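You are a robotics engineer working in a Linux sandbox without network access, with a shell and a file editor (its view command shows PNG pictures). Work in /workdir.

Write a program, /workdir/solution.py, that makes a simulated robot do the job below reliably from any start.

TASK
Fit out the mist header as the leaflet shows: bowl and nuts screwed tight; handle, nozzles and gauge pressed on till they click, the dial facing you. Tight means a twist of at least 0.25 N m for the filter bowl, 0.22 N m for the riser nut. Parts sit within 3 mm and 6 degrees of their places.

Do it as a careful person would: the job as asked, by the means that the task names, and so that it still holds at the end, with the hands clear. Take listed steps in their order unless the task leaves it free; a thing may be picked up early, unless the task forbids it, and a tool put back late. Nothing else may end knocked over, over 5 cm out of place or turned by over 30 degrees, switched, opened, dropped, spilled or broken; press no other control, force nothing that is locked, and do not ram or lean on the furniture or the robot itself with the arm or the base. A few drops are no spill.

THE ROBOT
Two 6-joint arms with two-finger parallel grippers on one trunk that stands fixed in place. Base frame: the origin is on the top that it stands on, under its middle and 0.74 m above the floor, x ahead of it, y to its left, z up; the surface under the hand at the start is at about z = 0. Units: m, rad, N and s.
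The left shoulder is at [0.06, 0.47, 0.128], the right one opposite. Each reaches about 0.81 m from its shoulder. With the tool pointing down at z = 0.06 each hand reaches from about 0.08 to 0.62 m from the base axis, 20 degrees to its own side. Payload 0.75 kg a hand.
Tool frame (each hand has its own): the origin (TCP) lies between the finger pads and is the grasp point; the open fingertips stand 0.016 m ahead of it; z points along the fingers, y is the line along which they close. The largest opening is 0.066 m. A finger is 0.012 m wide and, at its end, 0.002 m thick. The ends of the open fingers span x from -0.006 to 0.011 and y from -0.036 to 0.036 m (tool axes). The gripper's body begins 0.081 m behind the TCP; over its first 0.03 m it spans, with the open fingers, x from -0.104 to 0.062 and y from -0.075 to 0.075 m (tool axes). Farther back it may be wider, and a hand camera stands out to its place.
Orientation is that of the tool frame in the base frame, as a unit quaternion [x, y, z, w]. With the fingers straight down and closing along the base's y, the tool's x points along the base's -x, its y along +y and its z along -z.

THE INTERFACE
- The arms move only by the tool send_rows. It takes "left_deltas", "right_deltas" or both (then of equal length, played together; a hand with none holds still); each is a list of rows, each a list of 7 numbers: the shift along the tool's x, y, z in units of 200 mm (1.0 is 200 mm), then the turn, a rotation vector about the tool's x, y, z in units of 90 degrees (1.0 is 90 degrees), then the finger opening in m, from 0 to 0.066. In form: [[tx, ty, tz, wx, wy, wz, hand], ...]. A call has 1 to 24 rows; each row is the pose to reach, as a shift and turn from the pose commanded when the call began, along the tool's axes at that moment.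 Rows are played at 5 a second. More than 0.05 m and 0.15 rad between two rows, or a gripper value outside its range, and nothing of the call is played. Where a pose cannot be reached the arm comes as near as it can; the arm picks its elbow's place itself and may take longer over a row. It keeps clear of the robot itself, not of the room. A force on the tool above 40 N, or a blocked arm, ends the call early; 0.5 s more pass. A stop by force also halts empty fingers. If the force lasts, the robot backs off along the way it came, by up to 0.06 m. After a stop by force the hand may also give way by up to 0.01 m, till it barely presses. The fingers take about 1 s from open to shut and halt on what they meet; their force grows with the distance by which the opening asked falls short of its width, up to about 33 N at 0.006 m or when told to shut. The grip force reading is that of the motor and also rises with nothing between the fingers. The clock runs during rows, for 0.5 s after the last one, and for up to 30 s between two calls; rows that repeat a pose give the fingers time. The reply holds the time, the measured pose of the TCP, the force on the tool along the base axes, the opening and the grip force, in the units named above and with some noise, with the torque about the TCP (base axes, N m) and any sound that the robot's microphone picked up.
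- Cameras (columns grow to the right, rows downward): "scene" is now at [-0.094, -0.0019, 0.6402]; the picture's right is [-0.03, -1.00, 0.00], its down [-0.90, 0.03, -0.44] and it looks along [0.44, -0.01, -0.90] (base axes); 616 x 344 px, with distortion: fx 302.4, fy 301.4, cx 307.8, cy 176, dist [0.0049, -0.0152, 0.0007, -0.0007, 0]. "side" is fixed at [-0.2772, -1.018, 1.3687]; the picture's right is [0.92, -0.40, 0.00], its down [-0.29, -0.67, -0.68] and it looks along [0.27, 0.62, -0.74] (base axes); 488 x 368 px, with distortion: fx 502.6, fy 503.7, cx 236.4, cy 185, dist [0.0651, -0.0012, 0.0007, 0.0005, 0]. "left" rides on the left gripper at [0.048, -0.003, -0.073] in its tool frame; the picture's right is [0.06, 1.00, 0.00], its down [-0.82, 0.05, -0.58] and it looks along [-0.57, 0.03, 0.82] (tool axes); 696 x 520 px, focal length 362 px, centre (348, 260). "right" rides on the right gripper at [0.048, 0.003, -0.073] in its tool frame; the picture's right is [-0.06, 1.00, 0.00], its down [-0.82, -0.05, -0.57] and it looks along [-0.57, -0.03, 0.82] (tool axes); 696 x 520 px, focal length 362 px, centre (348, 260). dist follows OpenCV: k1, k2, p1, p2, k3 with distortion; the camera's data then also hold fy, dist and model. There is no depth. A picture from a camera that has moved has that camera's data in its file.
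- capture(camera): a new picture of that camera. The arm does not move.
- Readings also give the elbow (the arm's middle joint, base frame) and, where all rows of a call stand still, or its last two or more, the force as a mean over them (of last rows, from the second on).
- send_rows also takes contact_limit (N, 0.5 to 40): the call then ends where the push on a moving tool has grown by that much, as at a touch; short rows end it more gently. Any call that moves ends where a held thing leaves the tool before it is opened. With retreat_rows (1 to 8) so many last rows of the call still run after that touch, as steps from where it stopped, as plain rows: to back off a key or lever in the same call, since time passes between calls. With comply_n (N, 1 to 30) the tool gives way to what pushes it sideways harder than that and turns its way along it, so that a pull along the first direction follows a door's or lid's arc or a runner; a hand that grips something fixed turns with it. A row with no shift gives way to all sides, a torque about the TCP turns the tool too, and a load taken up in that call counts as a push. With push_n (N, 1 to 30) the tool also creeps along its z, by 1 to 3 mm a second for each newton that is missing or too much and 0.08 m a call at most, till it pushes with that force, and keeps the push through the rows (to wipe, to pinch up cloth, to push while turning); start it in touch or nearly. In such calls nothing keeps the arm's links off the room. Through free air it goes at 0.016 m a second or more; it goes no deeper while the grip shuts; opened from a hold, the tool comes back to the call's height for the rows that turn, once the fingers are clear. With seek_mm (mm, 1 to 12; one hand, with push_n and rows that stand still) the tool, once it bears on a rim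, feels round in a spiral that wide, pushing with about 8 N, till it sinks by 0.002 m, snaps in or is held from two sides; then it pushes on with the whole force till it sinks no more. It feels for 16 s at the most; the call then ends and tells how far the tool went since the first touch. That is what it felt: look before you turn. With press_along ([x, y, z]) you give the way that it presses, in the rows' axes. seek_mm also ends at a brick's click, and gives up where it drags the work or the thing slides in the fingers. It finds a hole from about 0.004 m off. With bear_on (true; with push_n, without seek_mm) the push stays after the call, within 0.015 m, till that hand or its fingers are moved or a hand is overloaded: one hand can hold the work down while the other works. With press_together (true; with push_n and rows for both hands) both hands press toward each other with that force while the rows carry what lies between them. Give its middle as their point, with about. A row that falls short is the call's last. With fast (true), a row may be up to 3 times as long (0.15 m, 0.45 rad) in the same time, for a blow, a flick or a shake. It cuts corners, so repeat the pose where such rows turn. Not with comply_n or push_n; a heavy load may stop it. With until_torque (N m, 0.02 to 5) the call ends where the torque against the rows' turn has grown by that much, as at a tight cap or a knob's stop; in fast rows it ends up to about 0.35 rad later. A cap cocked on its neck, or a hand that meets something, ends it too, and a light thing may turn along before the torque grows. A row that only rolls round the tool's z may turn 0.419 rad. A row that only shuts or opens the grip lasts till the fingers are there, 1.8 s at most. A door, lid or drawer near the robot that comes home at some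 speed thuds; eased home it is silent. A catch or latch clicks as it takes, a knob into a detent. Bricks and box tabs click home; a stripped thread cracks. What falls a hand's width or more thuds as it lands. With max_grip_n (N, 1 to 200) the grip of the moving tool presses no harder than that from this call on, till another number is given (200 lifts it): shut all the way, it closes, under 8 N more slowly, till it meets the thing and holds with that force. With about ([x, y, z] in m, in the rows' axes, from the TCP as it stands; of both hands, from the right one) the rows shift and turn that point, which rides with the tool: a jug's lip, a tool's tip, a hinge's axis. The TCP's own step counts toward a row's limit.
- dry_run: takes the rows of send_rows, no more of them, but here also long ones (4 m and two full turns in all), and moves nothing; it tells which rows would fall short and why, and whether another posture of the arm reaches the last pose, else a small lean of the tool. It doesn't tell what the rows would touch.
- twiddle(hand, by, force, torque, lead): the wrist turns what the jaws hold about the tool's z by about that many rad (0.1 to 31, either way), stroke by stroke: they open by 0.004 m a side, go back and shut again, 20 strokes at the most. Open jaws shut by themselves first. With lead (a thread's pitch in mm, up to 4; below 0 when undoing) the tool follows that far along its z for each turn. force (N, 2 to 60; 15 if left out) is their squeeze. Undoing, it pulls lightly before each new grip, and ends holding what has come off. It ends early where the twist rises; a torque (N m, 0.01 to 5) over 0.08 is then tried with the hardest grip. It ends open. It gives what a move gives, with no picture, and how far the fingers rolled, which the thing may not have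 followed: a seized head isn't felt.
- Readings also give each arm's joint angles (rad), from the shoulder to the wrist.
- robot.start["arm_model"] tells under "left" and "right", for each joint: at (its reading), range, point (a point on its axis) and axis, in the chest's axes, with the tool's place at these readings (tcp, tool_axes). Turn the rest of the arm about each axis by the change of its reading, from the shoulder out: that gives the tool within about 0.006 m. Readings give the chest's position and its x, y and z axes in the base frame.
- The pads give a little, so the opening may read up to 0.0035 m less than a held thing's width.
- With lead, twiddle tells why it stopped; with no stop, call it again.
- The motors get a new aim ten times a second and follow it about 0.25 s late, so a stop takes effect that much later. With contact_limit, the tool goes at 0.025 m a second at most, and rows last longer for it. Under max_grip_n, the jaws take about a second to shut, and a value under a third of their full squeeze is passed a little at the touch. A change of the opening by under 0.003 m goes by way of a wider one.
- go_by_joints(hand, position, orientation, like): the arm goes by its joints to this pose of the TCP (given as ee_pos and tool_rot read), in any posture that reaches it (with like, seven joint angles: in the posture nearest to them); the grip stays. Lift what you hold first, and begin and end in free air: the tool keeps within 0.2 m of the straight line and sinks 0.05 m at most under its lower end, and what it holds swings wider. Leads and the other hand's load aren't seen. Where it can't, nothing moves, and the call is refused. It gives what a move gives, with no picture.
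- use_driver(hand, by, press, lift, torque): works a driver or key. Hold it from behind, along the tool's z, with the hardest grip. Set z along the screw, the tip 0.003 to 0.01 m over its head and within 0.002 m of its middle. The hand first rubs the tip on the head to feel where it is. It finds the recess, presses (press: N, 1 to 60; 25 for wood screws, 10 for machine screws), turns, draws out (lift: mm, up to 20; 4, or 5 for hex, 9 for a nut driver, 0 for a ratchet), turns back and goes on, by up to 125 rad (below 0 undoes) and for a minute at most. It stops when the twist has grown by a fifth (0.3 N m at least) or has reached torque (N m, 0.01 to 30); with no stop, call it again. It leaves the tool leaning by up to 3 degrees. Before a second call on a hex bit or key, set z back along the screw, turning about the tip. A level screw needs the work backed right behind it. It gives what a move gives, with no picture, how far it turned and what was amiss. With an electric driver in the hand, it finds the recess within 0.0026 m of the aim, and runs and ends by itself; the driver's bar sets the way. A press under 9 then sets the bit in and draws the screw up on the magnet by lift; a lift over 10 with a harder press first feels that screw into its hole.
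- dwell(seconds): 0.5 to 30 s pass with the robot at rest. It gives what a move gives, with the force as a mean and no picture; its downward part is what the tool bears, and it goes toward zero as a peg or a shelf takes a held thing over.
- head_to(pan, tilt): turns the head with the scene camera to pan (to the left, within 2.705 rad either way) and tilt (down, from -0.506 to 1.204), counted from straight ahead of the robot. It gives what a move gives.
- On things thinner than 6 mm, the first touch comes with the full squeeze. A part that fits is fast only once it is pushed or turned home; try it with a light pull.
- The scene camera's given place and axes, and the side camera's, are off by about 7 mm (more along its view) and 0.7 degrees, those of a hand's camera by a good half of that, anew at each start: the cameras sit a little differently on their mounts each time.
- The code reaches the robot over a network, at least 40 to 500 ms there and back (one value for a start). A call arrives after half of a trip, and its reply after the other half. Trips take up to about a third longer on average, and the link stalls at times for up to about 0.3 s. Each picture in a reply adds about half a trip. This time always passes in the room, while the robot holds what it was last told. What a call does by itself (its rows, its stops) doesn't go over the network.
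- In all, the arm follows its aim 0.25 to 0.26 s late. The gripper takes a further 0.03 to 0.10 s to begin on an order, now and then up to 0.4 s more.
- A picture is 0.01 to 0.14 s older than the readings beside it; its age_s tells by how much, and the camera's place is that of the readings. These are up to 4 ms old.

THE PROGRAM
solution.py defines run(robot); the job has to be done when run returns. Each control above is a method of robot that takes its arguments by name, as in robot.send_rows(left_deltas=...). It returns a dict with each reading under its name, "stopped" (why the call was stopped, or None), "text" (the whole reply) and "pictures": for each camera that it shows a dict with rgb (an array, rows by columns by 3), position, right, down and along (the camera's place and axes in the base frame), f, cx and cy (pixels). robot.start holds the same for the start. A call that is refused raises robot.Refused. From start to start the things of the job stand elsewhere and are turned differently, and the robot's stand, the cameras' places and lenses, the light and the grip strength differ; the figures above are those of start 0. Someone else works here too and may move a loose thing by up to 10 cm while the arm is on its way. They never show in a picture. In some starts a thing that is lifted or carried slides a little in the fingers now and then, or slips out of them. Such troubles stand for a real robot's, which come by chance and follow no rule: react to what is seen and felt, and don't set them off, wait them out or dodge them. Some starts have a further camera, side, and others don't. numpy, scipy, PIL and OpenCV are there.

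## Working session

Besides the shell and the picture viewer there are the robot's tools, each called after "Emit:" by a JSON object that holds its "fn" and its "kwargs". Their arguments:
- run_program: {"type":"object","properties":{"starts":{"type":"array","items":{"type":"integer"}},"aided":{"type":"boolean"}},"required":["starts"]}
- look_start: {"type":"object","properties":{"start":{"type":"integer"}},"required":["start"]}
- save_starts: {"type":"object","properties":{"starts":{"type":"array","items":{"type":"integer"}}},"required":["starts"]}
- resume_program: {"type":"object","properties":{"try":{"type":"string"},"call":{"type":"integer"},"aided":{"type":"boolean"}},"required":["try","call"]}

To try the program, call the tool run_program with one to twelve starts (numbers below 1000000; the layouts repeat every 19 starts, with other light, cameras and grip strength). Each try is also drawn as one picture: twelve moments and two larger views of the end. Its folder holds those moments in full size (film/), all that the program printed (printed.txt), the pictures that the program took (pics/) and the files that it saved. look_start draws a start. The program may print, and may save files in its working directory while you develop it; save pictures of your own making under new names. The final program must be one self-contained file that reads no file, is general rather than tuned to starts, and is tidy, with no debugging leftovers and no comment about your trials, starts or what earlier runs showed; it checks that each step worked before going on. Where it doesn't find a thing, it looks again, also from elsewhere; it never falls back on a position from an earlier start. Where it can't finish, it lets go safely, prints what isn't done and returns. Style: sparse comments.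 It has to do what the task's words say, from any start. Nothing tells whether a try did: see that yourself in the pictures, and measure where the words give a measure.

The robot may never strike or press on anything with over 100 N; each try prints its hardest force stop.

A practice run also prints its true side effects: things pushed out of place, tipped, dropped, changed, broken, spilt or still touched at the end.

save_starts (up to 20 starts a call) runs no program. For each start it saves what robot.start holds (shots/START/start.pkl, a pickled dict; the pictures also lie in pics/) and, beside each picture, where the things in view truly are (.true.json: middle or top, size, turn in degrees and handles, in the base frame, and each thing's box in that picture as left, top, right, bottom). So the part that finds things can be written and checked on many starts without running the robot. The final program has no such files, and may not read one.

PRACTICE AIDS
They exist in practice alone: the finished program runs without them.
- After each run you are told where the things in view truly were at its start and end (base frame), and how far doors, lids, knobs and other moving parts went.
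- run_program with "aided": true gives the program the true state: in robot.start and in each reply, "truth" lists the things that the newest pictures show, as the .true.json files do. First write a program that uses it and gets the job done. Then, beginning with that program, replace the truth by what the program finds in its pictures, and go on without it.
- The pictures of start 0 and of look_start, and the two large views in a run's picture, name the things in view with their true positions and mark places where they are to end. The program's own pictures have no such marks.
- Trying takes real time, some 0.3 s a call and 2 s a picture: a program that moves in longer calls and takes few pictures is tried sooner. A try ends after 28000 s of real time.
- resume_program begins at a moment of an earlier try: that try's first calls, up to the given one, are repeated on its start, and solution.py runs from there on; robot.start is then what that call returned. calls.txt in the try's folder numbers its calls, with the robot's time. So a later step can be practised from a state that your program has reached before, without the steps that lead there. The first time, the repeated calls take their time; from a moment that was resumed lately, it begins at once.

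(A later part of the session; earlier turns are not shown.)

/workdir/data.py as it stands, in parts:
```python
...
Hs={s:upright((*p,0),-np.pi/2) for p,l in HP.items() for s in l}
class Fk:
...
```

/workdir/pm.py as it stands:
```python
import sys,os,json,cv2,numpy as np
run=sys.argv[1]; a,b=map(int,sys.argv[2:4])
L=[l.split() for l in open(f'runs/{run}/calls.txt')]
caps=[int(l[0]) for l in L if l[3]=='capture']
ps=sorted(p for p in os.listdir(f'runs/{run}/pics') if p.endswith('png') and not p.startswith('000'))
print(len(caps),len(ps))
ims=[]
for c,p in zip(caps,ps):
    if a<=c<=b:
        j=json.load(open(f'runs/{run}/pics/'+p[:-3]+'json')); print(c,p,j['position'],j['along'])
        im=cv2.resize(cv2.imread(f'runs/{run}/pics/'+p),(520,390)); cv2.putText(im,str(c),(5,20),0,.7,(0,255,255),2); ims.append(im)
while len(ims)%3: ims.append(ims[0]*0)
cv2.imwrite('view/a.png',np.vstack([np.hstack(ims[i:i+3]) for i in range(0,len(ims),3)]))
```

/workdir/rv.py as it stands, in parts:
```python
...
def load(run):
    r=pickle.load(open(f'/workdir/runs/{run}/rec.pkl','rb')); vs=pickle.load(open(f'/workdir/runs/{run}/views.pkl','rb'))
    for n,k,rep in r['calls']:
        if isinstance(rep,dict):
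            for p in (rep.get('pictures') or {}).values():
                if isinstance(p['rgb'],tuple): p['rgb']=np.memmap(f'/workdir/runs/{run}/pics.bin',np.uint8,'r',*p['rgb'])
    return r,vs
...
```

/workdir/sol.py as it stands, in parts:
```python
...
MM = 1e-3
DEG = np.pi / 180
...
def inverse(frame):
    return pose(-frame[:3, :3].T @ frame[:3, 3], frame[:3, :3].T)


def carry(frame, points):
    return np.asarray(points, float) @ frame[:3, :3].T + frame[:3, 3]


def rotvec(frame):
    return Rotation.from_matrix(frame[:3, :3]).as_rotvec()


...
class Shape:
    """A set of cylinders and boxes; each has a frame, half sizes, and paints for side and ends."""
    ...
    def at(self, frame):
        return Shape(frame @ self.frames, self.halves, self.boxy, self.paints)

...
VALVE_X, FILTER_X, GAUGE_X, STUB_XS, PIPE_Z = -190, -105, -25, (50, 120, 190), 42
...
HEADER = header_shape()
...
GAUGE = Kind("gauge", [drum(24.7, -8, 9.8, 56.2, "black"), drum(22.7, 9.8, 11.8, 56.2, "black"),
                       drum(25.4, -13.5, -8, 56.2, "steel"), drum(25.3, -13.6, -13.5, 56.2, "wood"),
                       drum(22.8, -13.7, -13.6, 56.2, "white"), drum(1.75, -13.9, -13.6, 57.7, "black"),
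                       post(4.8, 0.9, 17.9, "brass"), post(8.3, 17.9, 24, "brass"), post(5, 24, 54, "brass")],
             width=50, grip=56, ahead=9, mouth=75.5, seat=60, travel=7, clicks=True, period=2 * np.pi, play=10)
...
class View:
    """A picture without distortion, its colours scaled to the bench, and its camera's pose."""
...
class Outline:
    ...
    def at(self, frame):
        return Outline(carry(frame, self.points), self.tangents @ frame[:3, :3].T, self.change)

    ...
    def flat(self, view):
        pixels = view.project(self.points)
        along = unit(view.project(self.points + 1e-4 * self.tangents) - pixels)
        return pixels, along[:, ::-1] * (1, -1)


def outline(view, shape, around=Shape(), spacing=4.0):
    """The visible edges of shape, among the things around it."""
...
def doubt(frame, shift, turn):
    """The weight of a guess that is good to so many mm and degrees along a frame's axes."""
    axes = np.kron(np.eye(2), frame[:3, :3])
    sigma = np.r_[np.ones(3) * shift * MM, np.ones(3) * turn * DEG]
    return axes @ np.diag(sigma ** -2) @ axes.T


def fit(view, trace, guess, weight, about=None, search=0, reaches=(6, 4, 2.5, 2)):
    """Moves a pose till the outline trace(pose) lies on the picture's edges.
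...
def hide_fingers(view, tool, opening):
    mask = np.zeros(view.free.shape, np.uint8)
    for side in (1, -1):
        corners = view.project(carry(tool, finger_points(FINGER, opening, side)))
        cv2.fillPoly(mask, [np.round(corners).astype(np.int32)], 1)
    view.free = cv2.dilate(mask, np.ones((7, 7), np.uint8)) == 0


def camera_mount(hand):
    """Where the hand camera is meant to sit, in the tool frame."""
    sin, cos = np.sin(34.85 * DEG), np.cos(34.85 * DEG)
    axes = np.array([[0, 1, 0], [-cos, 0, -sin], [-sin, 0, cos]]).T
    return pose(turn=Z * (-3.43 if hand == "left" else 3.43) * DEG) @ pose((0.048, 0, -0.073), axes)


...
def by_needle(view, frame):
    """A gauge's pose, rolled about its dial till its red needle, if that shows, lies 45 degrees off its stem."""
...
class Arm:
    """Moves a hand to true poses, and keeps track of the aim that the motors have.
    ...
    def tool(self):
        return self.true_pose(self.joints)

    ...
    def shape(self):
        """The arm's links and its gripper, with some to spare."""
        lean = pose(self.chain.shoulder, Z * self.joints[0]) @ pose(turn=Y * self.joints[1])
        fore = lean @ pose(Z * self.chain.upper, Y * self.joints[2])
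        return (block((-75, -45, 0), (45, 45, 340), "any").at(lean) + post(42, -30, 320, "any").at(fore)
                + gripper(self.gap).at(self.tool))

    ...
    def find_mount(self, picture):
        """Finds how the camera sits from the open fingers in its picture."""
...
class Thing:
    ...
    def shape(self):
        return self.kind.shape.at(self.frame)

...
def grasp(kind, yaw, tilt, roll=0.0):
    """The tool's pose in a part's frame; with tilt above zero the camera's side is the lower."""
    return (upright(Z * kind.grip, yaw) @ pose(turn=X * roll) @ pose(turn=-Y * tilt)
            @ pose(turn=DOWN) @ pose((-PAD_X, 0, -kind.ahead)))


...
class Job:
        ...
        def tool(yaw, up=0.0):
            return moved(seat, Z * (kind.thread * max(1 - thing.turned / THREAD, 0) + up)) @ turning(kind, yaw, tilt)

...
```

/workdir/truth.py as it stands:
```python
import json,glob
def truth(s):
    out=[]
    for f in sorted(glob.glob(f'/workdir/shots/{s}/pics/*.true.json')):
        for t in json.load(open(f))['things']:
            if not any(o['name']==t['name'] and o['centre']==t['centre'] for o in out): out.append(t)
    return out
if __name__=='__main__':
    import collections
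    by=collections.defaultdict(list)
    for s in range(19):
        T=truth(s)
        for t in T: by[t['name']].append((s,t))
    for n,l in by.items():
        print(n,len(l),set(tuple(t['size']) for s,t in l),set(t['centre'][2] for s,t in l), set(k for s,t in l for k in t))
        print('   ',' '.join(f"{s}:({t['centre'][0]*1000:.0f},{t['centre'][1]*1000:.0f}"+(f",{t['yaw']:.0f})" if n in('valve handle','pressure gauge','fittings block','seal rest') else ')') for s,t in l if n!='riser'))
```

Emit:
{"fn": "run_program", "kwargs": {"starts": [117,118,119,120,121,122,123,124,125,128]}}

```text
start 117: the program ran to its end; ended at 1725 s after 918 calls; force stops 0; side effects: none; picture: runs/027_start117/film.png
truly, at the start (base frame, m): filter seal middle [0.312, 0.457, 0.021], turned -71.0 degrees; filter screen middle [0.5, 0.545, 0.039], turned -97.0 degrees; riser middle [0.336, 0.011, 0.056], turned -91.0 degrees; riser middle [0.335, -0.034, 0.056], turned -91.0 degrees; riser middle [0.335, -0.079, 0.056], turned -91.0 degrees; valve handle middle [0.541, 0.183, 0.01], turned -113.0 degrees; filter bowl middle [0.162, 0.162, 0.043], turned -168.0 degrees; pressure gauge middle [0.289, 0.28, 0.04], turned -101.0 degrees; riser nut middle [0.262, 0.183, 0.01], turned 115.0 degrees; mist nozzle middle [0.336, -0.152, 0.016], turned 12.0 degrees; riser nut middle [0.279, -0.169, 0.01], turned 36.0 degrees; mist nozzle middle [0.321, -0.271, 0.016], turned 128.0 degrees; riser nut middle [0.241, -0.014, 0.01], turned -177.0 degrees; mist nozzle middle [0.547, 0.067, 0.016], turned 7.0 degrees; fittings block middle [0.336, 0.001, 0.011], turned -91.0 degrees; seal rest middle [0.312, 0.457, 0.009], turned -71.0 degrees
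truly, at the end (base frame, m): filter seal middle [0.44, 0.255, 0.066], turned -59.0 degrees; filter screen middle [0.44, 0.254, 0.103], turned -112.0 degrees; riser middle [0.44, 0.1, 0.113], turned -31.0 degrees; riser middle [0.44, 0.03, 0.113], turned -62.0 degrees; riser middle [0.44, -0.04, 0.113], turned -136.0 degrees; valve handle middle [0.44, 0.34, 0.076], turned 90.0 degrees; filter bowl middle [0.44, 0.255, 0.111], turned -99.0 degrees; pressure gauge middle [0.44, 0.175, 0.1], turned -90.0 degrees; riser nut middle [0.44, 0.03, 0.078], turned 12.0 degrees; mist nozzle middle [0.44, -0.04, 0.167], turned 86.0 degrees; riser nut middle [0.44, -0.04, 0.078], turned -169.0 degrees; mist nozzle middle [0.44, 0.03, 0.167], turned -7.0 degrees; riser nut middle [0.44, 0.1, 0.078], turned -158.0 degrees; mist nozzle middle [0.44, 0.1, 0.167], turned 22.0 degrees; seal rest middle [0.311, 0.457, 0.009], turned -71.0 degrees
All parts are fitted.

start 118: the program ran to its end; ended at 1501 s after 768 calls; force stops 0; side effects: none; picture: runs/027_start118/film.png
truly, at the start (base frame, m): filter seal middle [0.189, 0.367, 0.021], turned -59.0 degrees; filter screen middle [0.39, 0.385, 0.039], turned 94.0 degrees; riser middle [0.183, -0.01, 0.056], turned -80.0 degrees; riser middle [0.19, -0.054, 0.056], turned -80.0 degrees; riser middle [0.198, -0.098, 0.056], turned -80.0 degrees; valve handle middle [0.482, 0.396, 0.01], turned 141.0 degrees; filter bowl middle [0.175, 0.243, 0.043], turned 56.0 degrees; pressure gauge middle [0.406, 0.146, 0.04], turned 63.0 degrees; riser nut middle [0.36, -0.201, 0.01], turned -141.0 degrees; mist nozzle middle [0.256, -0.262, 0.016], turned 84.0 degrees; riser nut middle [0.276, -0.145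, 0.01], turned 57.0 degrees; mist nozzle middle [0.401, 0.044, 0.016], turned -59.0 degrees; riser nut middle [0.541, -0.173, 0.01], turned 100.0 degrees; mist nozzle middle [0.333, -0.275, 0.016], turned 114.0 degrees; fittings block middle [0.184, -0.019, 0.011], turned -80.0 degrees; seal rest middle [0.189, 0.367, 0.009], turned -59.0 degrees
truly, at the end (base frame, m): filter seal middle [0.34, 0.205, 0.066], turned -60.0 degrees; filter screen middle [0.34, 0.205, 0.103], turned 93.0 degrees; riser middle [0.34, 0.049, 0.113], turned -21.0 degrees; riser middle [0.34, -0.09, 0.113], turned -156.0 degrees; riser middle [0.34, -0.02, 0.113], turned -126.0 degrees; valve handle middle [0.34, 0.29, 0.076], turned -90.0 degrees; filter bowl middle [0.34, 0.205, 0.111], turned 39.0 degrees; pressure gauge middle [0.34, 0.125, 0.1], turned -90.0 degrees; riser nut middle [0.34, -0.09, 0.078], turned -166.0 degrees; mist nozzle middle [0.34, -0.09, 0.167], turned 54.0 degrees; riser nut middle [0.34, 0.05, 0.078], turned 88.0 degrees; mist nozzle middle [0.34, 0.05, 0.167], turned -26.0 degrees; riser nut middle [0.34, -0.02, 0.078], turned -165.0 degrees; mist nozzle middle [0.34, -0.021, 0.167], turned 159.0 degrees; seal rest middle [0.189, 0.368, 0.009], turned -59.0 degrees
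All parts are fitted.

start 119: the program ran to its end; ended at 1307 s after 725 calls; force stops 0; side effects: none; picture: runs/027_start119/film.png
truly, at the start (base frame, m): filter seal middle [0.262, 0.232, 0.021], turned -93.0 degrees; filter screen middle [0.247, 0.127, 0.039], turned 100.0 degrees; riser middle [0.278, -0.205, 0.056], turned -74.0 degrees; riser middle [0.29, -0.248, 0.056], turned -74.0 degrees; riser middle [0.302, -0.292, 0.056], turned -74.0 degrees; valve handle middle [0.158, 0.239, 0.01], turned -54.0 degrees; filter bowl middle [0.256, -0.019, 0.043], turned 170.0 degrees; pressure gauge middle [0.138, 0.008, 0.04], turned -163.0 degrees; riser nut middle [0.261, -0.408, 0.01], turned -44.0 degrees; mist nozzle middle [0.117, -0.267, 0.016], turned 81.0 degrees; riser nut middle [0.467, -0.366, 0.01], turned -133.0 degrees; mist nozzle middle [0.47, -0.25, 0.016], turned 38.0 degrees; riser nut middle [0.123, -0.13, 0.01], turned -105.0 degrees; mist nozzle middle [0.388, -0.397, 0.016], turned 148.0 degrees; fittings block middle [0.28, -0.215, 0.011], turned -74.0 degrees; seal rest middle [0.262, 0.232, 0.009], turned -93.0 degrees
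truly, at the end (base frame, m): filter seal middle [0.389, 0.056, 0.066], turned -61.0 degrees; filter screen middle [0.39, 0.055, 0.103], turned 161.0 degrees; riser middle [0.39, -0.17, 0.113], turned -151.0 degrees; riser middle [0.39, -0.1, 0.113], turned -105.0 degrees; riser middle [0.39, -0.24, 0.113], turned -166.0 degrees; valve handle middle [0.39, 0.14, 0.076], turned -90.0 degrees; filter bowl middle [0.39, 0.055, 0.111], turned -166.0 degrees; pressure gauge middle [0.39, -0.025, 0.1], turned -90.0 degrees; riser nut middle [0.39, -0.24, 0.078], turned -39.0 degrees; mist nozzle middle [0.389, -0.1, 0.167], turned 22.0 degrees; riser nut middle [0.39, -0.17, 0.078], turned -126.0 degrees; mist nozzle middle [0.389, -0.24, 0.167], turned 80.0 degrees; riser nut middle [0.39, -0.1, 0.078], turned 106.0 degrees; mist nozzle middle [0.389, -0.171, 0.167], turned 149.0 degrees; seal rest middle [0.261, 0.233, 0.009], turned -93.0 degrees; fittings block middle [0.278, -0.216, 0.011], turned -75.0 degrees
All parts are fitted.

start 120: the program ran to its end; ended at 1317 s after 756 calls; force stops 0; side effects: none; picture: runs/027_start120/film.png
truly, at the start (base frame, m): filter seal middle [0.092, 0.282, 0.021], turned -63.0 degrees; filter screen middle [0.097, 0.196, 0.039], turned 126.0 degrees; riser middle [0.175, -0.118, 0.056], turned -102.0 degrees; riser middle [0.166, -0.162, 0.056], turned -102.0 degrees; riser middle [0.156, -0.206, 0.056], turned -102.0 degrees; valve handle middle [0.401, 0.251, 0.01], turned 131.0 degrees; filter bowl middle [0.181, 0.093, 0.043], turned 55.0 degrees; pressure gauge middle [0.028, 0.185, 0.04], turned -121.0 degrees; riser nut middle [0.161, -0.3, 0.01], turned 145.0 degrees; mist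 nozzle middle [0.383, -0.123, 0.016], turned 29.0 degrees; riser nut middle [-0.005, -0.322, 0.01], turned 17.0 degrees; mist nozzle middle [0.263, -0.242, 0.016], turned 67.0 degrees; riser nut middle [0.095, 0.042, 0.01], turned 166.0 degrees; mist nozzle middle [0.419, -0.161, 0.016], turned -88.0 degrees; leaflet middle [0.554, 0.115, 0.133], turned -93.0 degrees; fittings block middle [0.173, -0.128, 0.011], turned -102.0 degrees
truly, at the end (base frame, m): filter seal middle [0.29, 0.156, 0.066], turned -47.0 degrees; filter screen middle [0.29, 0.154, 0.103], turned 156.0 degrees; riser middle [0.29, -0.141, 0.113], turned -163.0 degrees; riser middle [0.29, -0.07, 0.113], turned -148.0 degrees; riser middle [0.29, 0.0, 0.113], turned -163.0 degrees; valve handle middle [0.29, 0.24, 0.076], turned 90.0 degrees; filter bowl middle [0.29, 0.155, 0.111], turned 123.0 degrees; pressure gauge middle [0.29, 0.075, 0.1], turned -90.0 degrees; riser nut middle [0.29, -0.07, 0.078], turned 63.0 degrees; mist nozzle middle [0.29, -0.141, 0.167], turned 60.0 degrees; riser nut middle [0.29, -0.14, 0.078], turned -68.0 degrees; mist nozzle middle [0.29, 0.0, 0.167], turned -9.0 degrees; riser nut middle [0.29, 0.0, 0.078], turned -31.0 degrees; mist nozzle middle [0.29, -0.07, 0.167], turned -73.0 degrees; seal rest middle [0.092, 0.282, 0.009], turned -63.0 degrees
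All parts are fitted.

start 121: the program ran to its end; ended at 1606 s after 726 calls; force stops 0; side effects: none; picture: runs/027_start121/film.png
truly, at the start (base frame, m): filter seal middle [0.061, 0.277, 0.021], turned -101.0 degrees; filter screen middle [0.329, 0.395, 0.039], turned -22.0 degrees; riser middle [0.155, -0.005, 0.056], turned -90.0 degrees; riser middle [0.155, -0.05, 0.056], turned -90.0 degrees; riser middle [0.155, -0.095, 0.056], turned -90.0 degrees; valve handle middle [0.385, 0.256, 0.01], turned 114.0 degrees; filter bowl middle [0.364, 0.151, 0.043], turned 70.0 degrees; pressure gauge middle [0.005, -0.118, 0.04], turned 119.0 degrees; riser nut middle [0.226, -0.048, 0.01], turned -89.0 degrees; mist nozzle middle [0.197, -0.211, 0.016], turned -71.0 degrees; riser nut middle [0.355, -0.33, 0.01], turned -50.0 degrees; mist nozzle middle [0.079, 0.024, 0.016], turned -110.0 degrees; riser nut middle [0.277, -0.197, 0.01], turned -50.0 degrees; mist nozzle middle [0.337, -0.168, 0.016], turned -44.0 degrees; leaflet middle [0.541, 0.213, 0.133], turned -90.0 degrees; fittings block middle [0.155, -0.015, 0.011], turned -90.0 degrees
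truly, at the end (base frame, m): filter seal middle [0.29, 0.206, 0.066], turned -59.0 degrees; filter screen middle [0.29, 0.205, 0.103], turned -23.0 degrees; riser middle [0.29, 0.05, 0.113], turned -17.0 degrees; riser middle [0.29, -0.091, 0.113], turned -151.0 degrees; riser middle [0.29, -0.02, 0.113], turned -143.0 degrees; valve handle middle [0.29, 0.29, 0.076], turned 90.0 degrees; filter bowl middle [0.29, 0.205, 0.111], turned 49.0 degrees; pressure gauge middle [0.29, 0.125, 0.1], turned -90.0 degrees; riser nut middle [0.29, 0.05, 0.078], turned 95.0 degrees; mist nozzle middle [0.29, -0.02, 0.167], turned -117.0 degrees; riser nut middle [0.29, -0.09, 0.078], turned -45.0 degrees; mist nozzle middle [0.29, 0.05, 0.167], turned 40.0 degrees; riser nut middle [0.29, -0.02, 0.078], turned -84.0 degrees; mist nozzle middle [0.29, -0.091, 0.167], turned 1.0 degrees; seal rest middle [0.061, 0.277, 0.009], turned -101.0 degrees
All parts are fitted.

start 122: the program ran to its end; ended at 1861 s after 969 calls; force stops 0; side effects: none; picture: runs/027_start122/film.png
truly, at the start (base frame, m): filter seal middle [0.182, 0.34, 0.021], turned -96.0 degrees; filter screen middle [0.219, 0.117, 0.039], turned 32.0 degrees; riser middle [0.213, -0.054, 0.056], turned -77.0 degrees; riser middle [0.224, -0.097, 0.056], turned -77.0 degrees; riser middle [0.234, -0.141, 0.056], turned -77.0 degrees; valve handle middle [0.41, 0.11, 0.01], turned -108.0 degrees; filter bowl middle [0.238, 0.194, 0.043], turned 88.0 degrees; pressure gauge middle [0.434, -0.053, 0.04], turned 71.0 degrees; riser nut middle [0.076, -0.178, 0.01], turned -150.0 degrees; mist nozzle middle [0.216, -0.387, 0.016], turned -1.0 degrees; riser nut middle [0.444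, -0.372, 0.01], turned -151.0 degrees; mist nozzle middle [0.132, -0.24, 0.016], turned -92.0 degrees; riser nut middle [0.374, -0.236, 0.01], turned -108.0 degrees; mist nozzle middle [0.433, -0.279, 0.016], turned -45.0 degrees; fittings block middle [0.215, -0.063, 0.011], turned -77.0 degrees; leaflet middle [0.587, -0.033, 0.133], turned -94.0 degrees
truly, at the end (base frame, m): filter seal middle [0.34, 0.156, 0.066], turned -64.0 degrees; filter screen middle [0.34, 0.155, 0.103], turned 91.0 degrees; riser middle [0.34, 0.0, 0.113], turned -48.0 degrees; riser middle [0.34, -0.14, 0.113], turned -152.0 degrees; riser middle [0.34, -0.069, 0.113], turned -107.0 degrees; valve handle middle [0.34, 0.24, 0.076], turned -90.0 degrees; filter bowl middle [0.34, 0.155, 0.111], turned 122.0 degrees; pressure gauge middle [0.156, 0.156, 0.012], turned 95.0 degrees; riser nut middle [0.34, -0.07, 0.078], turned 155.0 degrees; mist nozzle middle [0.34, 0.0, 0.167], turned -101.0 degrees; riser nut middle [0.34, -0.14, 0.078], turned -132.0 degrees; mist nozzle middle [0.34, -0.07, 0.167], turned -151.0 degrees; riser nut middle [0.34, 0.0, 0.078], turned -135.0 degrees; mist nozzle middle [0.34, -0.14, 0.167], turned -91.0 degrees; seal rest middle [0.182, 0.34, 0.009], turned -96.0 degrees
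Stopped: no gauge was found. Not fitted: 1 gauge.

start 123: the program ran to its end; ended at 1405 s after 879 calls; force stops 0; side effects: none; picture: runs/027_start123/film.png
truly, at the start (base frame, m): filter seal middle [0.282, 0.226, 0.021], turned -56.0 degrees; filter screen middle [0.164, 0.231, 0.039], turned -144.0 degrees; riser middle [0.335, -0.102, 0.056], turned -87.0 degrees; riser middle [0.338, -0.147, 0.056], turned -87.0 degrees; riser middle [0.34, -0.192, 0.056], turned -87.0 degrees; valve handle middle [0.542, 0.117, 0.01], turned -97.0 degrees; filter bowl middle [0.228, 0.12, 0.043], turned 126.0 degrees; pressure gauge middle [0.146, -0.049, 0.04], turned -45.0 degrees; riser nut middle [0.447, -0.33, 0.01], turned 135.0 degrees; mist nozzle middle [0.425, -0.275, 0.016], turned 92.0 degrees; riser nut middle [0.527, -0.045, 0.01], turned 151.0 degrees; mist nozzle middle [0.16, -0.267, 0.016], turned -116.0 degrees; riser nut middle [0.212, -0.17, 0.01], turned -9.0 degrees; mist nozzle middle [0.387, -0.407, 0.016], turned 167.0 degrees; fittings block middle [0.336, -0.112, 0.011], turned -87.0 degrees; seal rest middle [0.282, 0.226, 0.009], turned -56.0 degrees
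truly, at the end (base frame, m): filter seal middle [0.44, 0.105, 0.066], turned -75.0 degrees; filter screen middle [0.441, 0.105, 0.103], turned -80.0 degrees; riser middle [0.441, -0.19, 0.113], turned -163.0 degrees; riser middle [0.44, -0.12, 0.113], turned 163.0 degrees; riser middle [0.44, -0.051, 0.113], turned -58.0 degrees; valve handle middle [0.44, 0.19, 0.076], turned -91.0 degrees; filter bowl middle [0.44, 0.105, 0.111], turned 49.0 degrees; pressure gauge middle [0.44, 0.025, 0.1], turned -90.0 degrees; riser nut middle [0.44, -0.19, 0.078], turned 107.0 degrees; mist nozzle middle [0.439, -0.05, 0.167], turned 48.0 degrees; riser nut middle [0.44, -0.05, 0.078], turned 176.0 degrees; mist nozzle middle [0.44, -0.19, 0.167], turned -175.0 degrees; riser nut middle [0.44, -0.12, 0.078], turned -160.0 degrees; mist nozzle middle [0.44, -0.12, 0.167], turned 153.0 degrees; seal rest middle [0.281, 0.226, 0.009], turned -57.0 degrees
All parts are fitted.

start 124: the program ran to its end; ended at 1396 s after 795 calls; force stops 0; side effects: none; picture: runs/027_start124/film.png
truly, at the start (base frame, m): filter seal middle [0.25, 0.303, 0.021], turned -125.0 degrees; filter screen middle [0.278, 0.208, 0.039], turned -88.0 degrees; riser middle [0.182, -0.005, 0.056], turned -105.0 degrees; riser middle [0.17, -0.049, 0.056], turned -105.0 degrees; riser middle [0.158, -0.092, 0.056], turned -105.0 degrees; valve handle middle [0.195, 0.158, 0.01], turned -103.0 degrees; filter bowl middle [0.489, 0.41, 0.043], turned -116.0 degrees; pressure gauge middle [0.461, 0.141, 0.04], turned 110.0 degrees; riser nut middle [0.479, -0.3, 0.01], turned -19.0 degrees; mist nozzle middle [0.288, -0.107, 0.016], turned 127.0 degrees; riser nut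 middle [0.413, -0.256, 0.01], turned -165.0 degrees; mist nozzle middle [0.13, -0.248, 0.016], turned 148.0 degrees; riser nut middle [0.4, -0.321, 0.01], turned -43.0 degrees; mist nozzle middle [0.281, -0.285, 0.016], turned -106.0 degrees; seal rest middle [0.25, 0.303, 0.009], turned -125.0 degrees; fittings block middle [0.18, -0.015, 0.011], turned -105.0 degrees
truly, at the end (base frame, m): filter seal middle [0.39, 0.155, 0.066], turned -52.0 degrees; filter screen middle [0.39, 0.156, 0.103], turned -59.0 degrees; riser middle [0.389, -0.07, 0.113], turned 172.0 degrees; riser middle [0.39, -0.14, 0.113], turned -167.0 degrees; riser middle [0.39, 0.0, 0.113], turned -78.0 degrees; valve handle middle [0.39, 0.24, 0.076], turned -90.0 degrees; filter bowl middle [0.39, 0.155, 0.111], turned -138.0 degrees; pressure gauge middle [0.39, 0.075, 0.1], turned -90.0 degrees; riser nut middle [0.39, 0.0, 0.078], turned 62.0 degrees; mist nozzle middle [0.39, 0.0, 0.167], turned 141.0 degrees; riser nut middle [0.39, -0.14, 0.078], turned 141.0 degrees; mist nozzle middle [0.39, -0.14, 0.167], turned 87.0 degrees; riser nut middle [0.39, -0.07, 0.078], turned 148.0 degrees; mist nozzle middle [0.389, -0.07, 0.167], turned -152.0 degrees; seal rest middle [0.249, 0.303, 0.009], turned -125.0 degrees
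All parts are fitted.

start 125: the program ran to its end; ended at 1496 s after 850 calls; force stops 0; side effects: none; picture: runs/027_start125/film.png
truly, at the start (base frame, m): filter seal middle [0.328, 0.458, 0.021], turned -69.0 degrees; filter screen middle [0.612, 0.478, 0.039], turned 88.0 degrees; riser middle [0.305, 0.045, 0.056], turned -90.0 degrees; riser middle [0.305, 0.0, 0.056], turned -90.0 degrees; riser middle [0.305, -0.045, 0.056], turned -90.0 degrees; valve handle middle [0.44, 0.47, 0.01], turned 160.0 degrees; filter bowl middle [0.308, 0.331, 0.043], turned 2.0 degrees; pressure gauge middle [0.152, 0.081, 0.04], turned 89.0 degrees; riser nut middle [0.46, -0.179, 0.01], turned 37.0 degrees; mist nozzle middle [0.227, -0.169, 0.016], turned 123.0 degrees; riser nut middle [0.222, 0.132, 0.01], turned -72.0 degrees; mist nozzle middle [0.347, -0.121, 0.016], turned 37.0 degrees; riser nut middle [0.379, -0.319, 0.01], turned -110.0 degrees; mist nozzle middle [0.362, 0.0, 0.016], turned -2.0 degrees; fittings block middle [0.305, 0.035, 0.011], turned -90.0 degrees; seal rest middle [0.328, 0.458, 0.009], turned -69.0 degrees
truly, at the end (base frame, m): filter seal middle [0.44, 0.255, 0.066], turned -58.0 degrees; filter screen middle [0.441, 0.255, 0.103], turned 88.0 degrees; riser middle [0.44, 0.1, 0.113], turned -16.0 degrees; riser middle [0.44, 0.03, 0.113], turned -62.0 degrees; riser middle [0.44, -0.04, 0.113], turned -151.0 degrees; valve handle middle [0.44, 0.34, 0.076], turned 90.0 degrees; filter bowl middle [0.44, 0.255, 0.111], turned -5.0 degrees; pressure gauge middle [0.44, 0.175, 0.1], turned -90.0 degrees; riser nut middle [0.44, -0.04, 0.078], turned 71.0 degrees; mist nozzle middle [0.44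, -0.04, 0.167], turned -162.0 degrees; riser nut middle [0.44, 0.1, 0.078], turned -23.0 degrees; mist nozzle middle [0.44, 0.03, 0.167], turned 82.0 degrees; riser nut middle [0.44, 0.03, 0.078], turned -116.0 degrees; mist nozzle middle [0.44, 0.1, 0.167], turned -147.0 degrees; seal rest middle [0.328, 0.457, 0.009], turned -69.0 degrees
All parts are fitted.

start 128: the program ran to its end; ended at 1744 s after 880 calls; force stops 0; side effects: none; picture: runs/027_start128/film.png
truly, at the start (base frame, m): filter seal middle [0.227, 0.171, 0.021], turned -103.0 degrees; filter screen middle [0.376, 0.4, 0.039], turned 86.0 degrees; riser middle [0.304, -0.066, 0.056], turned -82.0 degrees; riser middle [0.31, -0.11, 0.056], turned -82.0 degrees; riser middle [0.316, -0.155, 0.056], turned -82.0 degrees; valve handle middle [0.449, 0.281, 0.01], turned -176.0 degrees; filter bowl middle [0.323, 0.09, 0.043], turned -29.0 degrees; pressure gauge middle [0.206, -0.215, 0.04], turned -20.0 degrees; riser nut middle [0.265, -0.403, 0.01], turned -144.0 degrees; mist nozzle middle [0.382, -0.113, 0.016], turned 157.0 degrees; riser nut middle [0.144, -0.043, 0.01], turned -107.0 degrees; mist nozzle middle [0.519, -0.007, 0.016], turned -121.0 degrees; riser nut middle [0.105, -0.172, 0.01], turned -101.0 degrees; mist nozzle middle [0.504, -0.406, 0.016], turned 55.0 degrees; seal rest middle [0.227, 0.171, 0.009], turned -103.0 degrees; fittings block middle [0.305, -0.076, 0.011], turned -82.0 degrees
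truly, at the end (base frame, m): filter seal middle [0.44, 0.105, 0.066], turned -59.0 degrees; filter screen middle [0.439, 0.106, 0.103], turned 101.0 degrees; riser middle [0.44, -0.19, 0.113], turned -159.0 degrees; riser middle [0.44, -0.05, 0.113], turned -71.0 degrees; riser middle [0.44, -0.12, 0.113], turned -144.0 degrees; valve handle middle [0.44, 0.19, 0.076], turned 90.0 degrees; filter bowl middle [0.44, 0.105, 0.111], turned -34.0 degrees; pressure gauge middle [0.44, 0.025, 0.1], turned -90.0 degrees; riser nut middle [0.44, -0.05, 0.078], turned 69.0 degrees; mist nozzle middle [0.439, -0.05, 0.167], turned -128.0 degrees; riser nut middle [0.44, -0.12, 0.078], turned 152.0 degrees; mist nozzle middle [0.44, -0.19, 0.167], turned 89.0 degrees; riser nut middle [0.44, -0.19, 0.078], turned -164.0 degrees; mist nozzle middle [0.44, -0.12, 0.167], turned 37.0 degrees
All parts are fitted.
```

```bash
cd /workdir; cat > cl.py <<'E'
import sys
L=[l.split() for l in open(f'runs/{sys.argv[1]}/calls.txt')]; a=int(sys.argv[2])
s='';p=0
for l in L:
    n,t=int(l[0]),float(l[1]); c={'go_by_joints':'g','send_rows':'s','capture':'C','head_to':'H'}[l[3]]
    d=t-p;p=t
    if n<a: continue
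    if n%20==1: s+='\n%d(%.0f): '%(n,t)
    s+=c+('%.0f'%d if d>2.5 else '')+' '
print(s)
E
python3 cl.py 027_start122 741; python3 pm.py 027_start122 775 860
```

```text
741(1377): s C s8 s3 g s6 s4 g C s g C g s s s C s8 s g 
761(1419): C s C g s s g s s g s s g s s s s g C g 
781(1441): s s12 s3 g C s s s s s s C g s s3 s6 s3 g H C 
801(1485): H3 C H3 C s7 g C s6 g s6 g C s6 g s6 s g C s8 s 
821(1533): g s6 s g C s8 s g s4 g C s4 g s4 g C s4 g s6 s 
841(1578): g C s7 s g s6 s g C g s s s6 s g H C H3 C H3 
861(1615): C s7 g C s6 g s6 g C s6 g s6 s g C s7 s g s6 s 
881(1667): g C s7 s g s4 g C s5 g s4 g C s4 g s6 s g C s7 
901(1713): s g s6 s g C g s s s6 s g H C H3 C H3 C s7 g 
921(1750): C s6 g s6 g C s6 g s6 s g C s7 s g s6 s g C s7 
941(1802): s g s4 g C s5 g s4 g C s5 g s6 s g C s6 s g s6 
961(1848): s g C g s s s6 s g 
144 144
779 807_left.png [0.065, -0.0303, 0.1921] [0.6051, -0.322, -0.7281]
785 810_left.png [0.0743, -0.0305, 0.1654] [0.6056, -0.3114, -0.7323]
792 815_left.png [0.0754, -0.0317, 0.1521] [0.6068, -0.3159, -0.7295]
800 819_left.png [0.2842, 0.0757, 0.2128] [0.6725, 0.0267, -0.7396]
802 821_left.png [0.2841, 0.0755, 0.2061] [0.6723, 0.0288, -0.7397]
804 837_left.png [0.285, 0.0751, 0.2129] [0.6726, 0.028, -0.7395]
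807 843_left.png [0.2225, 0.2043, 0.1437] [-0.5584, -0.304, -0.7718]
812 851_left.png [0.2215, 0.2031, 0.1664] [-0.565, -0.3043, -0.7669]
818 859_scene.png [-0.0895, 0.0, 0.6442] [0.4971, 0.0002, -0.8677]
825 861_scene.png [-0.0981, 0.0338, 0.6442] [0.4363, 0.2382, -0.8677]
831 863_scene.png [-0.0981, -0.0338, 0.6442] [0.4363, -0.2384, -0.8676]
836 866_left.png [0.365, 0.1773, 0.3194] [0.5786, 0.0325, -0.8149]
842 871_right.png [0.367, -0.1775, 0.3202] [0.6047, -0.1036, -0.7896]
849 877_left.png [0.1296, 0.1959, 0.3218] [-0.1427, -0.5359, -0.8321]
857 884_right.png [0.1342, -0.1951, 0.3235] [-0.0773, 0.5191, -0.8512]
859 890_left.png [0.365, 0.4186, 0.3213] [0.5691, 0.0337, -0.8216]
```

```bash
cd /workdir && sed -i "s/and not p.startswith('000'))/and not p.startswith('000')); ps.sort(key=lambda p:int(p.split('_')[0]))/" pm.py && python3 pm.py 027_start122 749 793
```

```text
144 144
749 807_left.png [0.065, -0.0303, 0.1921] [0.6051, -0.322, -0.7281]
752 810_left.png [0.0743, -0.0305, 0.1654] [0.6056, -0.3114, -0.7323]
757 815_left.png [0.0754, -0.0317, 0.1521] [0.6068, -0.3159, -0.7295]
761 819_left.png [0.2842, 0.0757, 0.2128] [0.6725, 0.0267, -0.7396]
763 821_left.png [0.2841, 0.0755, 0.2061] [0.6723, 0.0288, -0.7397]
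779 837_left.png [0.285, 0.0751, 0.2129] [0.6726, 0.028, -0.7395]
785 843_left.png [0.2225, 0.2043, 0.1437] [-0.5584, -0.304, -0.7718]
792 851_left.png [0.2215, 0.2031, 0.1664] [-0.565, -0.3043, -0.7669]
```

View /workdir/view/a.png

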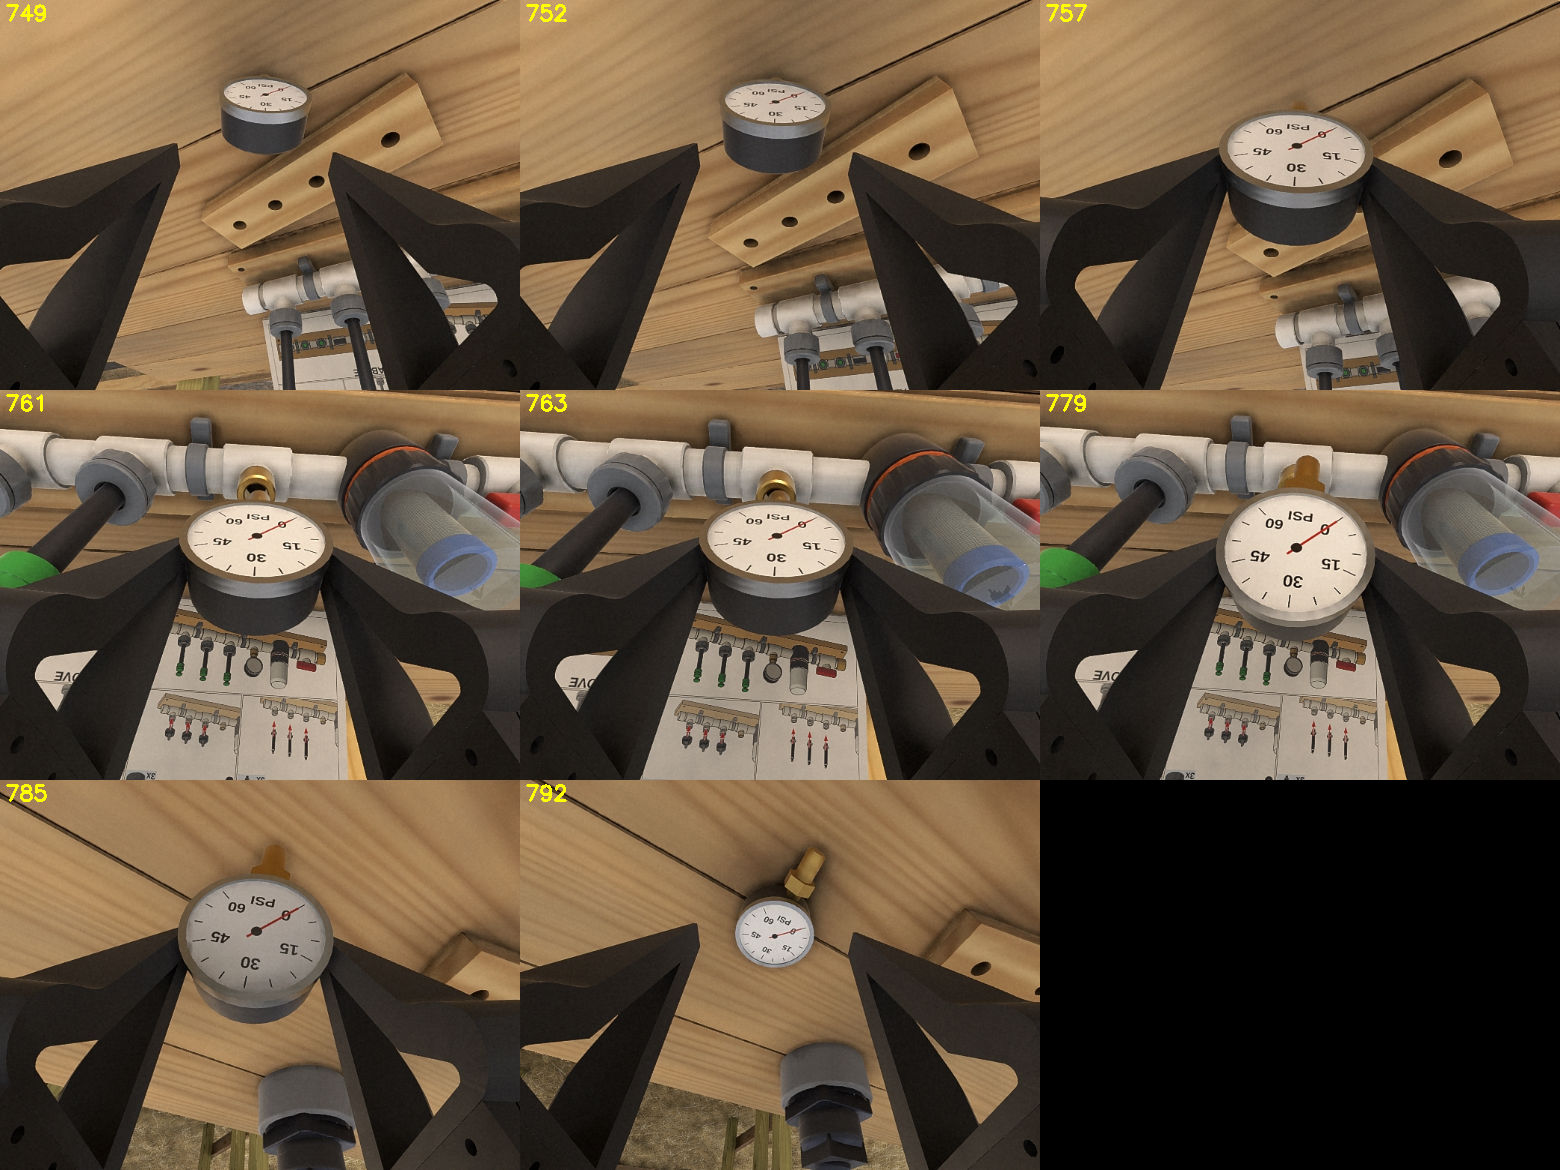

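```bash
cd /workdir && cat > g1.py <<'E'
from data import *
import json,sol,os
def pic(run,name):
    j=json.load(open(f'runs/{run}/pics/{name}.json')); j['rgb']=cv2.imread(f'runs/{run}/pics/{name}.png')[...,::-1].copy(); return j
def draw(v,shapes,box,scale=3):
    im=np.clip(v.rgb,0,255).astype(np.uint8)[box[1]:box[3],box[0]:box[2],::-1]; im=cv2.resize(im,None,fx=scale,fy=scale,interpolation=cv2.INTER_CUBIC)
    for sh,col,ar in shapes:
        for p in outline(v,sh,ar,2).flat(v)[0]: cv2.circle(im,tuple(((p-box[:2]+.5)*scale).astype(int)),1,col,-1)
    return im
if __name__=='__main__':
    run='027_start122'; st=pickle.load(open('shots/8/start.pkl','rb')); arm=Arm(Fk(st),'left'); arm.gap=.066
    print('mount',arm.find_mount(pic(run,'000_left')))
    H=Hs[8]; ims=[]
    for n in (815,819,821,837,843):
        p=pic(run,f'{n}_left'); v=View(p); tool=v.camera@inverse(camera_mount('left')); v.camera=tool@arm.mount; hide_fingers(v,tool,.05)
        best=[]
        for tilt in np.arange(-14,50,7)*DEG:
            g=tool@inverse(grasp(GAUGE,-np.pi/2,tilt))
            f=fit(v,lambda fr:outline(v,GAUGE.shape.at(fr),spacing=3),g,doubt(tool,(4,.5,4),(5,8,1)),about=carry(g,Z*GAUGE.grip),search=30,reaches=(12,8,6,4,3,2,2)); best.append(f)
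            h=inverse(tool)@f.frame
        def desc(fr):
            h=inverse(tool)@fr; return 'pitch %.1f roll %.1f centre %s foot %s'%(np.arcsin(-h[0,2])/DEG,np.arcsin(h[1,2])/DEG,carry(h,Z*.0562)/MM,h[:3,3]/MM)
        for f in sorted(best,key=lambda f:-f.share)[:3]: print(n,'%.2f/%d'%(f.share,f.count),desc(f.frame))
        f=max(best,key=lambda f:f.share); fr=by_needle(v,f.frame); print('   needle',desc(fr))
        sh=[(GAUGE.shape.at(fr),(0,255,0),Shape())]
        if n in(819,821,837):
            fh=fit(v,lambda F:outline(v,HEADER.at(F),GAUGE.shape.at(fr)),H,doubt(H,15,3),about=tool[:3,3],search=60,reaches=(12,8,6,4,2.5,2,2)); print('   header %.2f'%fh.share,'foot rel. to socket',(inverse(fh.frame)@fr)[:3,3]/MM-(GAUGE_X,0,75.5),rotvec(inverse(fh.frame)@fr)/DEG)
            sh.append((HEADER.at(fh.frame),(255,255,0),GAUGE.shape.at(fr)))
        ims.append(draw(v,sh,np.array([220,70,470,340]),2))
    ims.append(ims[0]*0); cv2.imwrite('view/a.png',np.vstack([np.hstack(ims[:3]),np.hstack(ims[3:])]))
E
python3 g1.py
```

```text
mount True
815 0.37/97 pitch 3.9 roll 0.4 centre [-1.21  0.06  7.49] foot [ 2.57 -0.32 63.56]
815 0.36/95 pitch 3.9 roll 0.7 centre [-1.18  0.05  7.46] foot [ 2.61 -0.65 63.52]
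815 0.36/94 pitch 3.8 roll 0.4 centre [-1.18  0.06  7.46] foot [ 2.58 -0.34 63.53]
   needle pitch 3.9 roll 0.4 centre [-1.21  0.06  7.49] foot [ 2.57 -0.32 63.56]
819 0.39/104 pitch 5.3 roll 1.9 centre [-0.21  0.07  6.85] foot [ 5.02 -1.78 62.78]
819 0.38/102 pitch 5.3 roll 1.9 centre [-0.24  0.06  6.87] foot [ 4.97 -1.82 62.79]
819 0.36/94 pitch 3.6 roll -1.8 centre [-1.21  0.08  7.45] foot [ 2.3   1.88 63.52]
   needle pitch 5.3 roll 1.9 centre [-0.21  0.07  6.85] foot [ 5.02 -1.78 62.78]
   header 0.58 foot rel. to socket [ 1.25  2.04 10.9 ] [ -2.9   -1.23 179.7 ]
821 0.37/104 pitch 8.6 roll -0.2 centre [1.4  0.07 5.85] foot [ 9.77  0.31 61.42]
821 0.35/94 pitch 5.2 roll -1.1 centre [-0.16  0.08  6.78] foot [ 4.95  1.16 62.74]
821 0.35/92 pitch 3.8 roll 0.8 centre [-1.12  0.1   7.41] foot [ 2.56 -0.68 63.49]
   needle pitch 8.6 roll -0.2 centre [1.4  0.07 5.85] foot [ 9.77  0.31 61.42]
   header 0.56 foot rel. to socket [-0.92 -3.    4.79] [  -0.42   -3.62 -179.69]
837 0.29/88 pitch 36.3 roll 0.7 centre [-0.72  0.36  6.27] foot [32.59 -0.28 51.53]
837 0.28/81 pitch 39.4 roll 0.7 centre [-1.83  0.47  6.86] foot [33.82 -0.18 50.3 ]
837 0.28/65 pitch -9.9 roll 0.1 centre [ 4.2  -0.   11.21] foot [-5.46 -0.09 66.57]
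   needle pitch 36.3 roll 0.7 centre [-0.72  0.36  6.27] foot [32.59 -0.28 51.53]
   header 0.23 foot rel. to socket [  2.13 -23.5   13.24] [  -3.42  -44.39 -173.98]
843 0.49/159 pitch 21.0 roll -7.9 centre [ 7.8  -0.18  6.57] foot [27.95  7.52 58.47]
843 0.41/138 pitch 23.3 roll -5.8 centre [ 7.54 -0.26  6.62] foot [29.8   5.45 57.91]
843 0.39/128 pitch 22.3 roll -2.0 centre [ 7.65 -0.09  6.61] foot [28.97  1.87 58.57]
   needle pitch 21.0 roll -7.9 centre [ 7.8  -0.18  6.57] foot [27.95  7.52 58.47]
```

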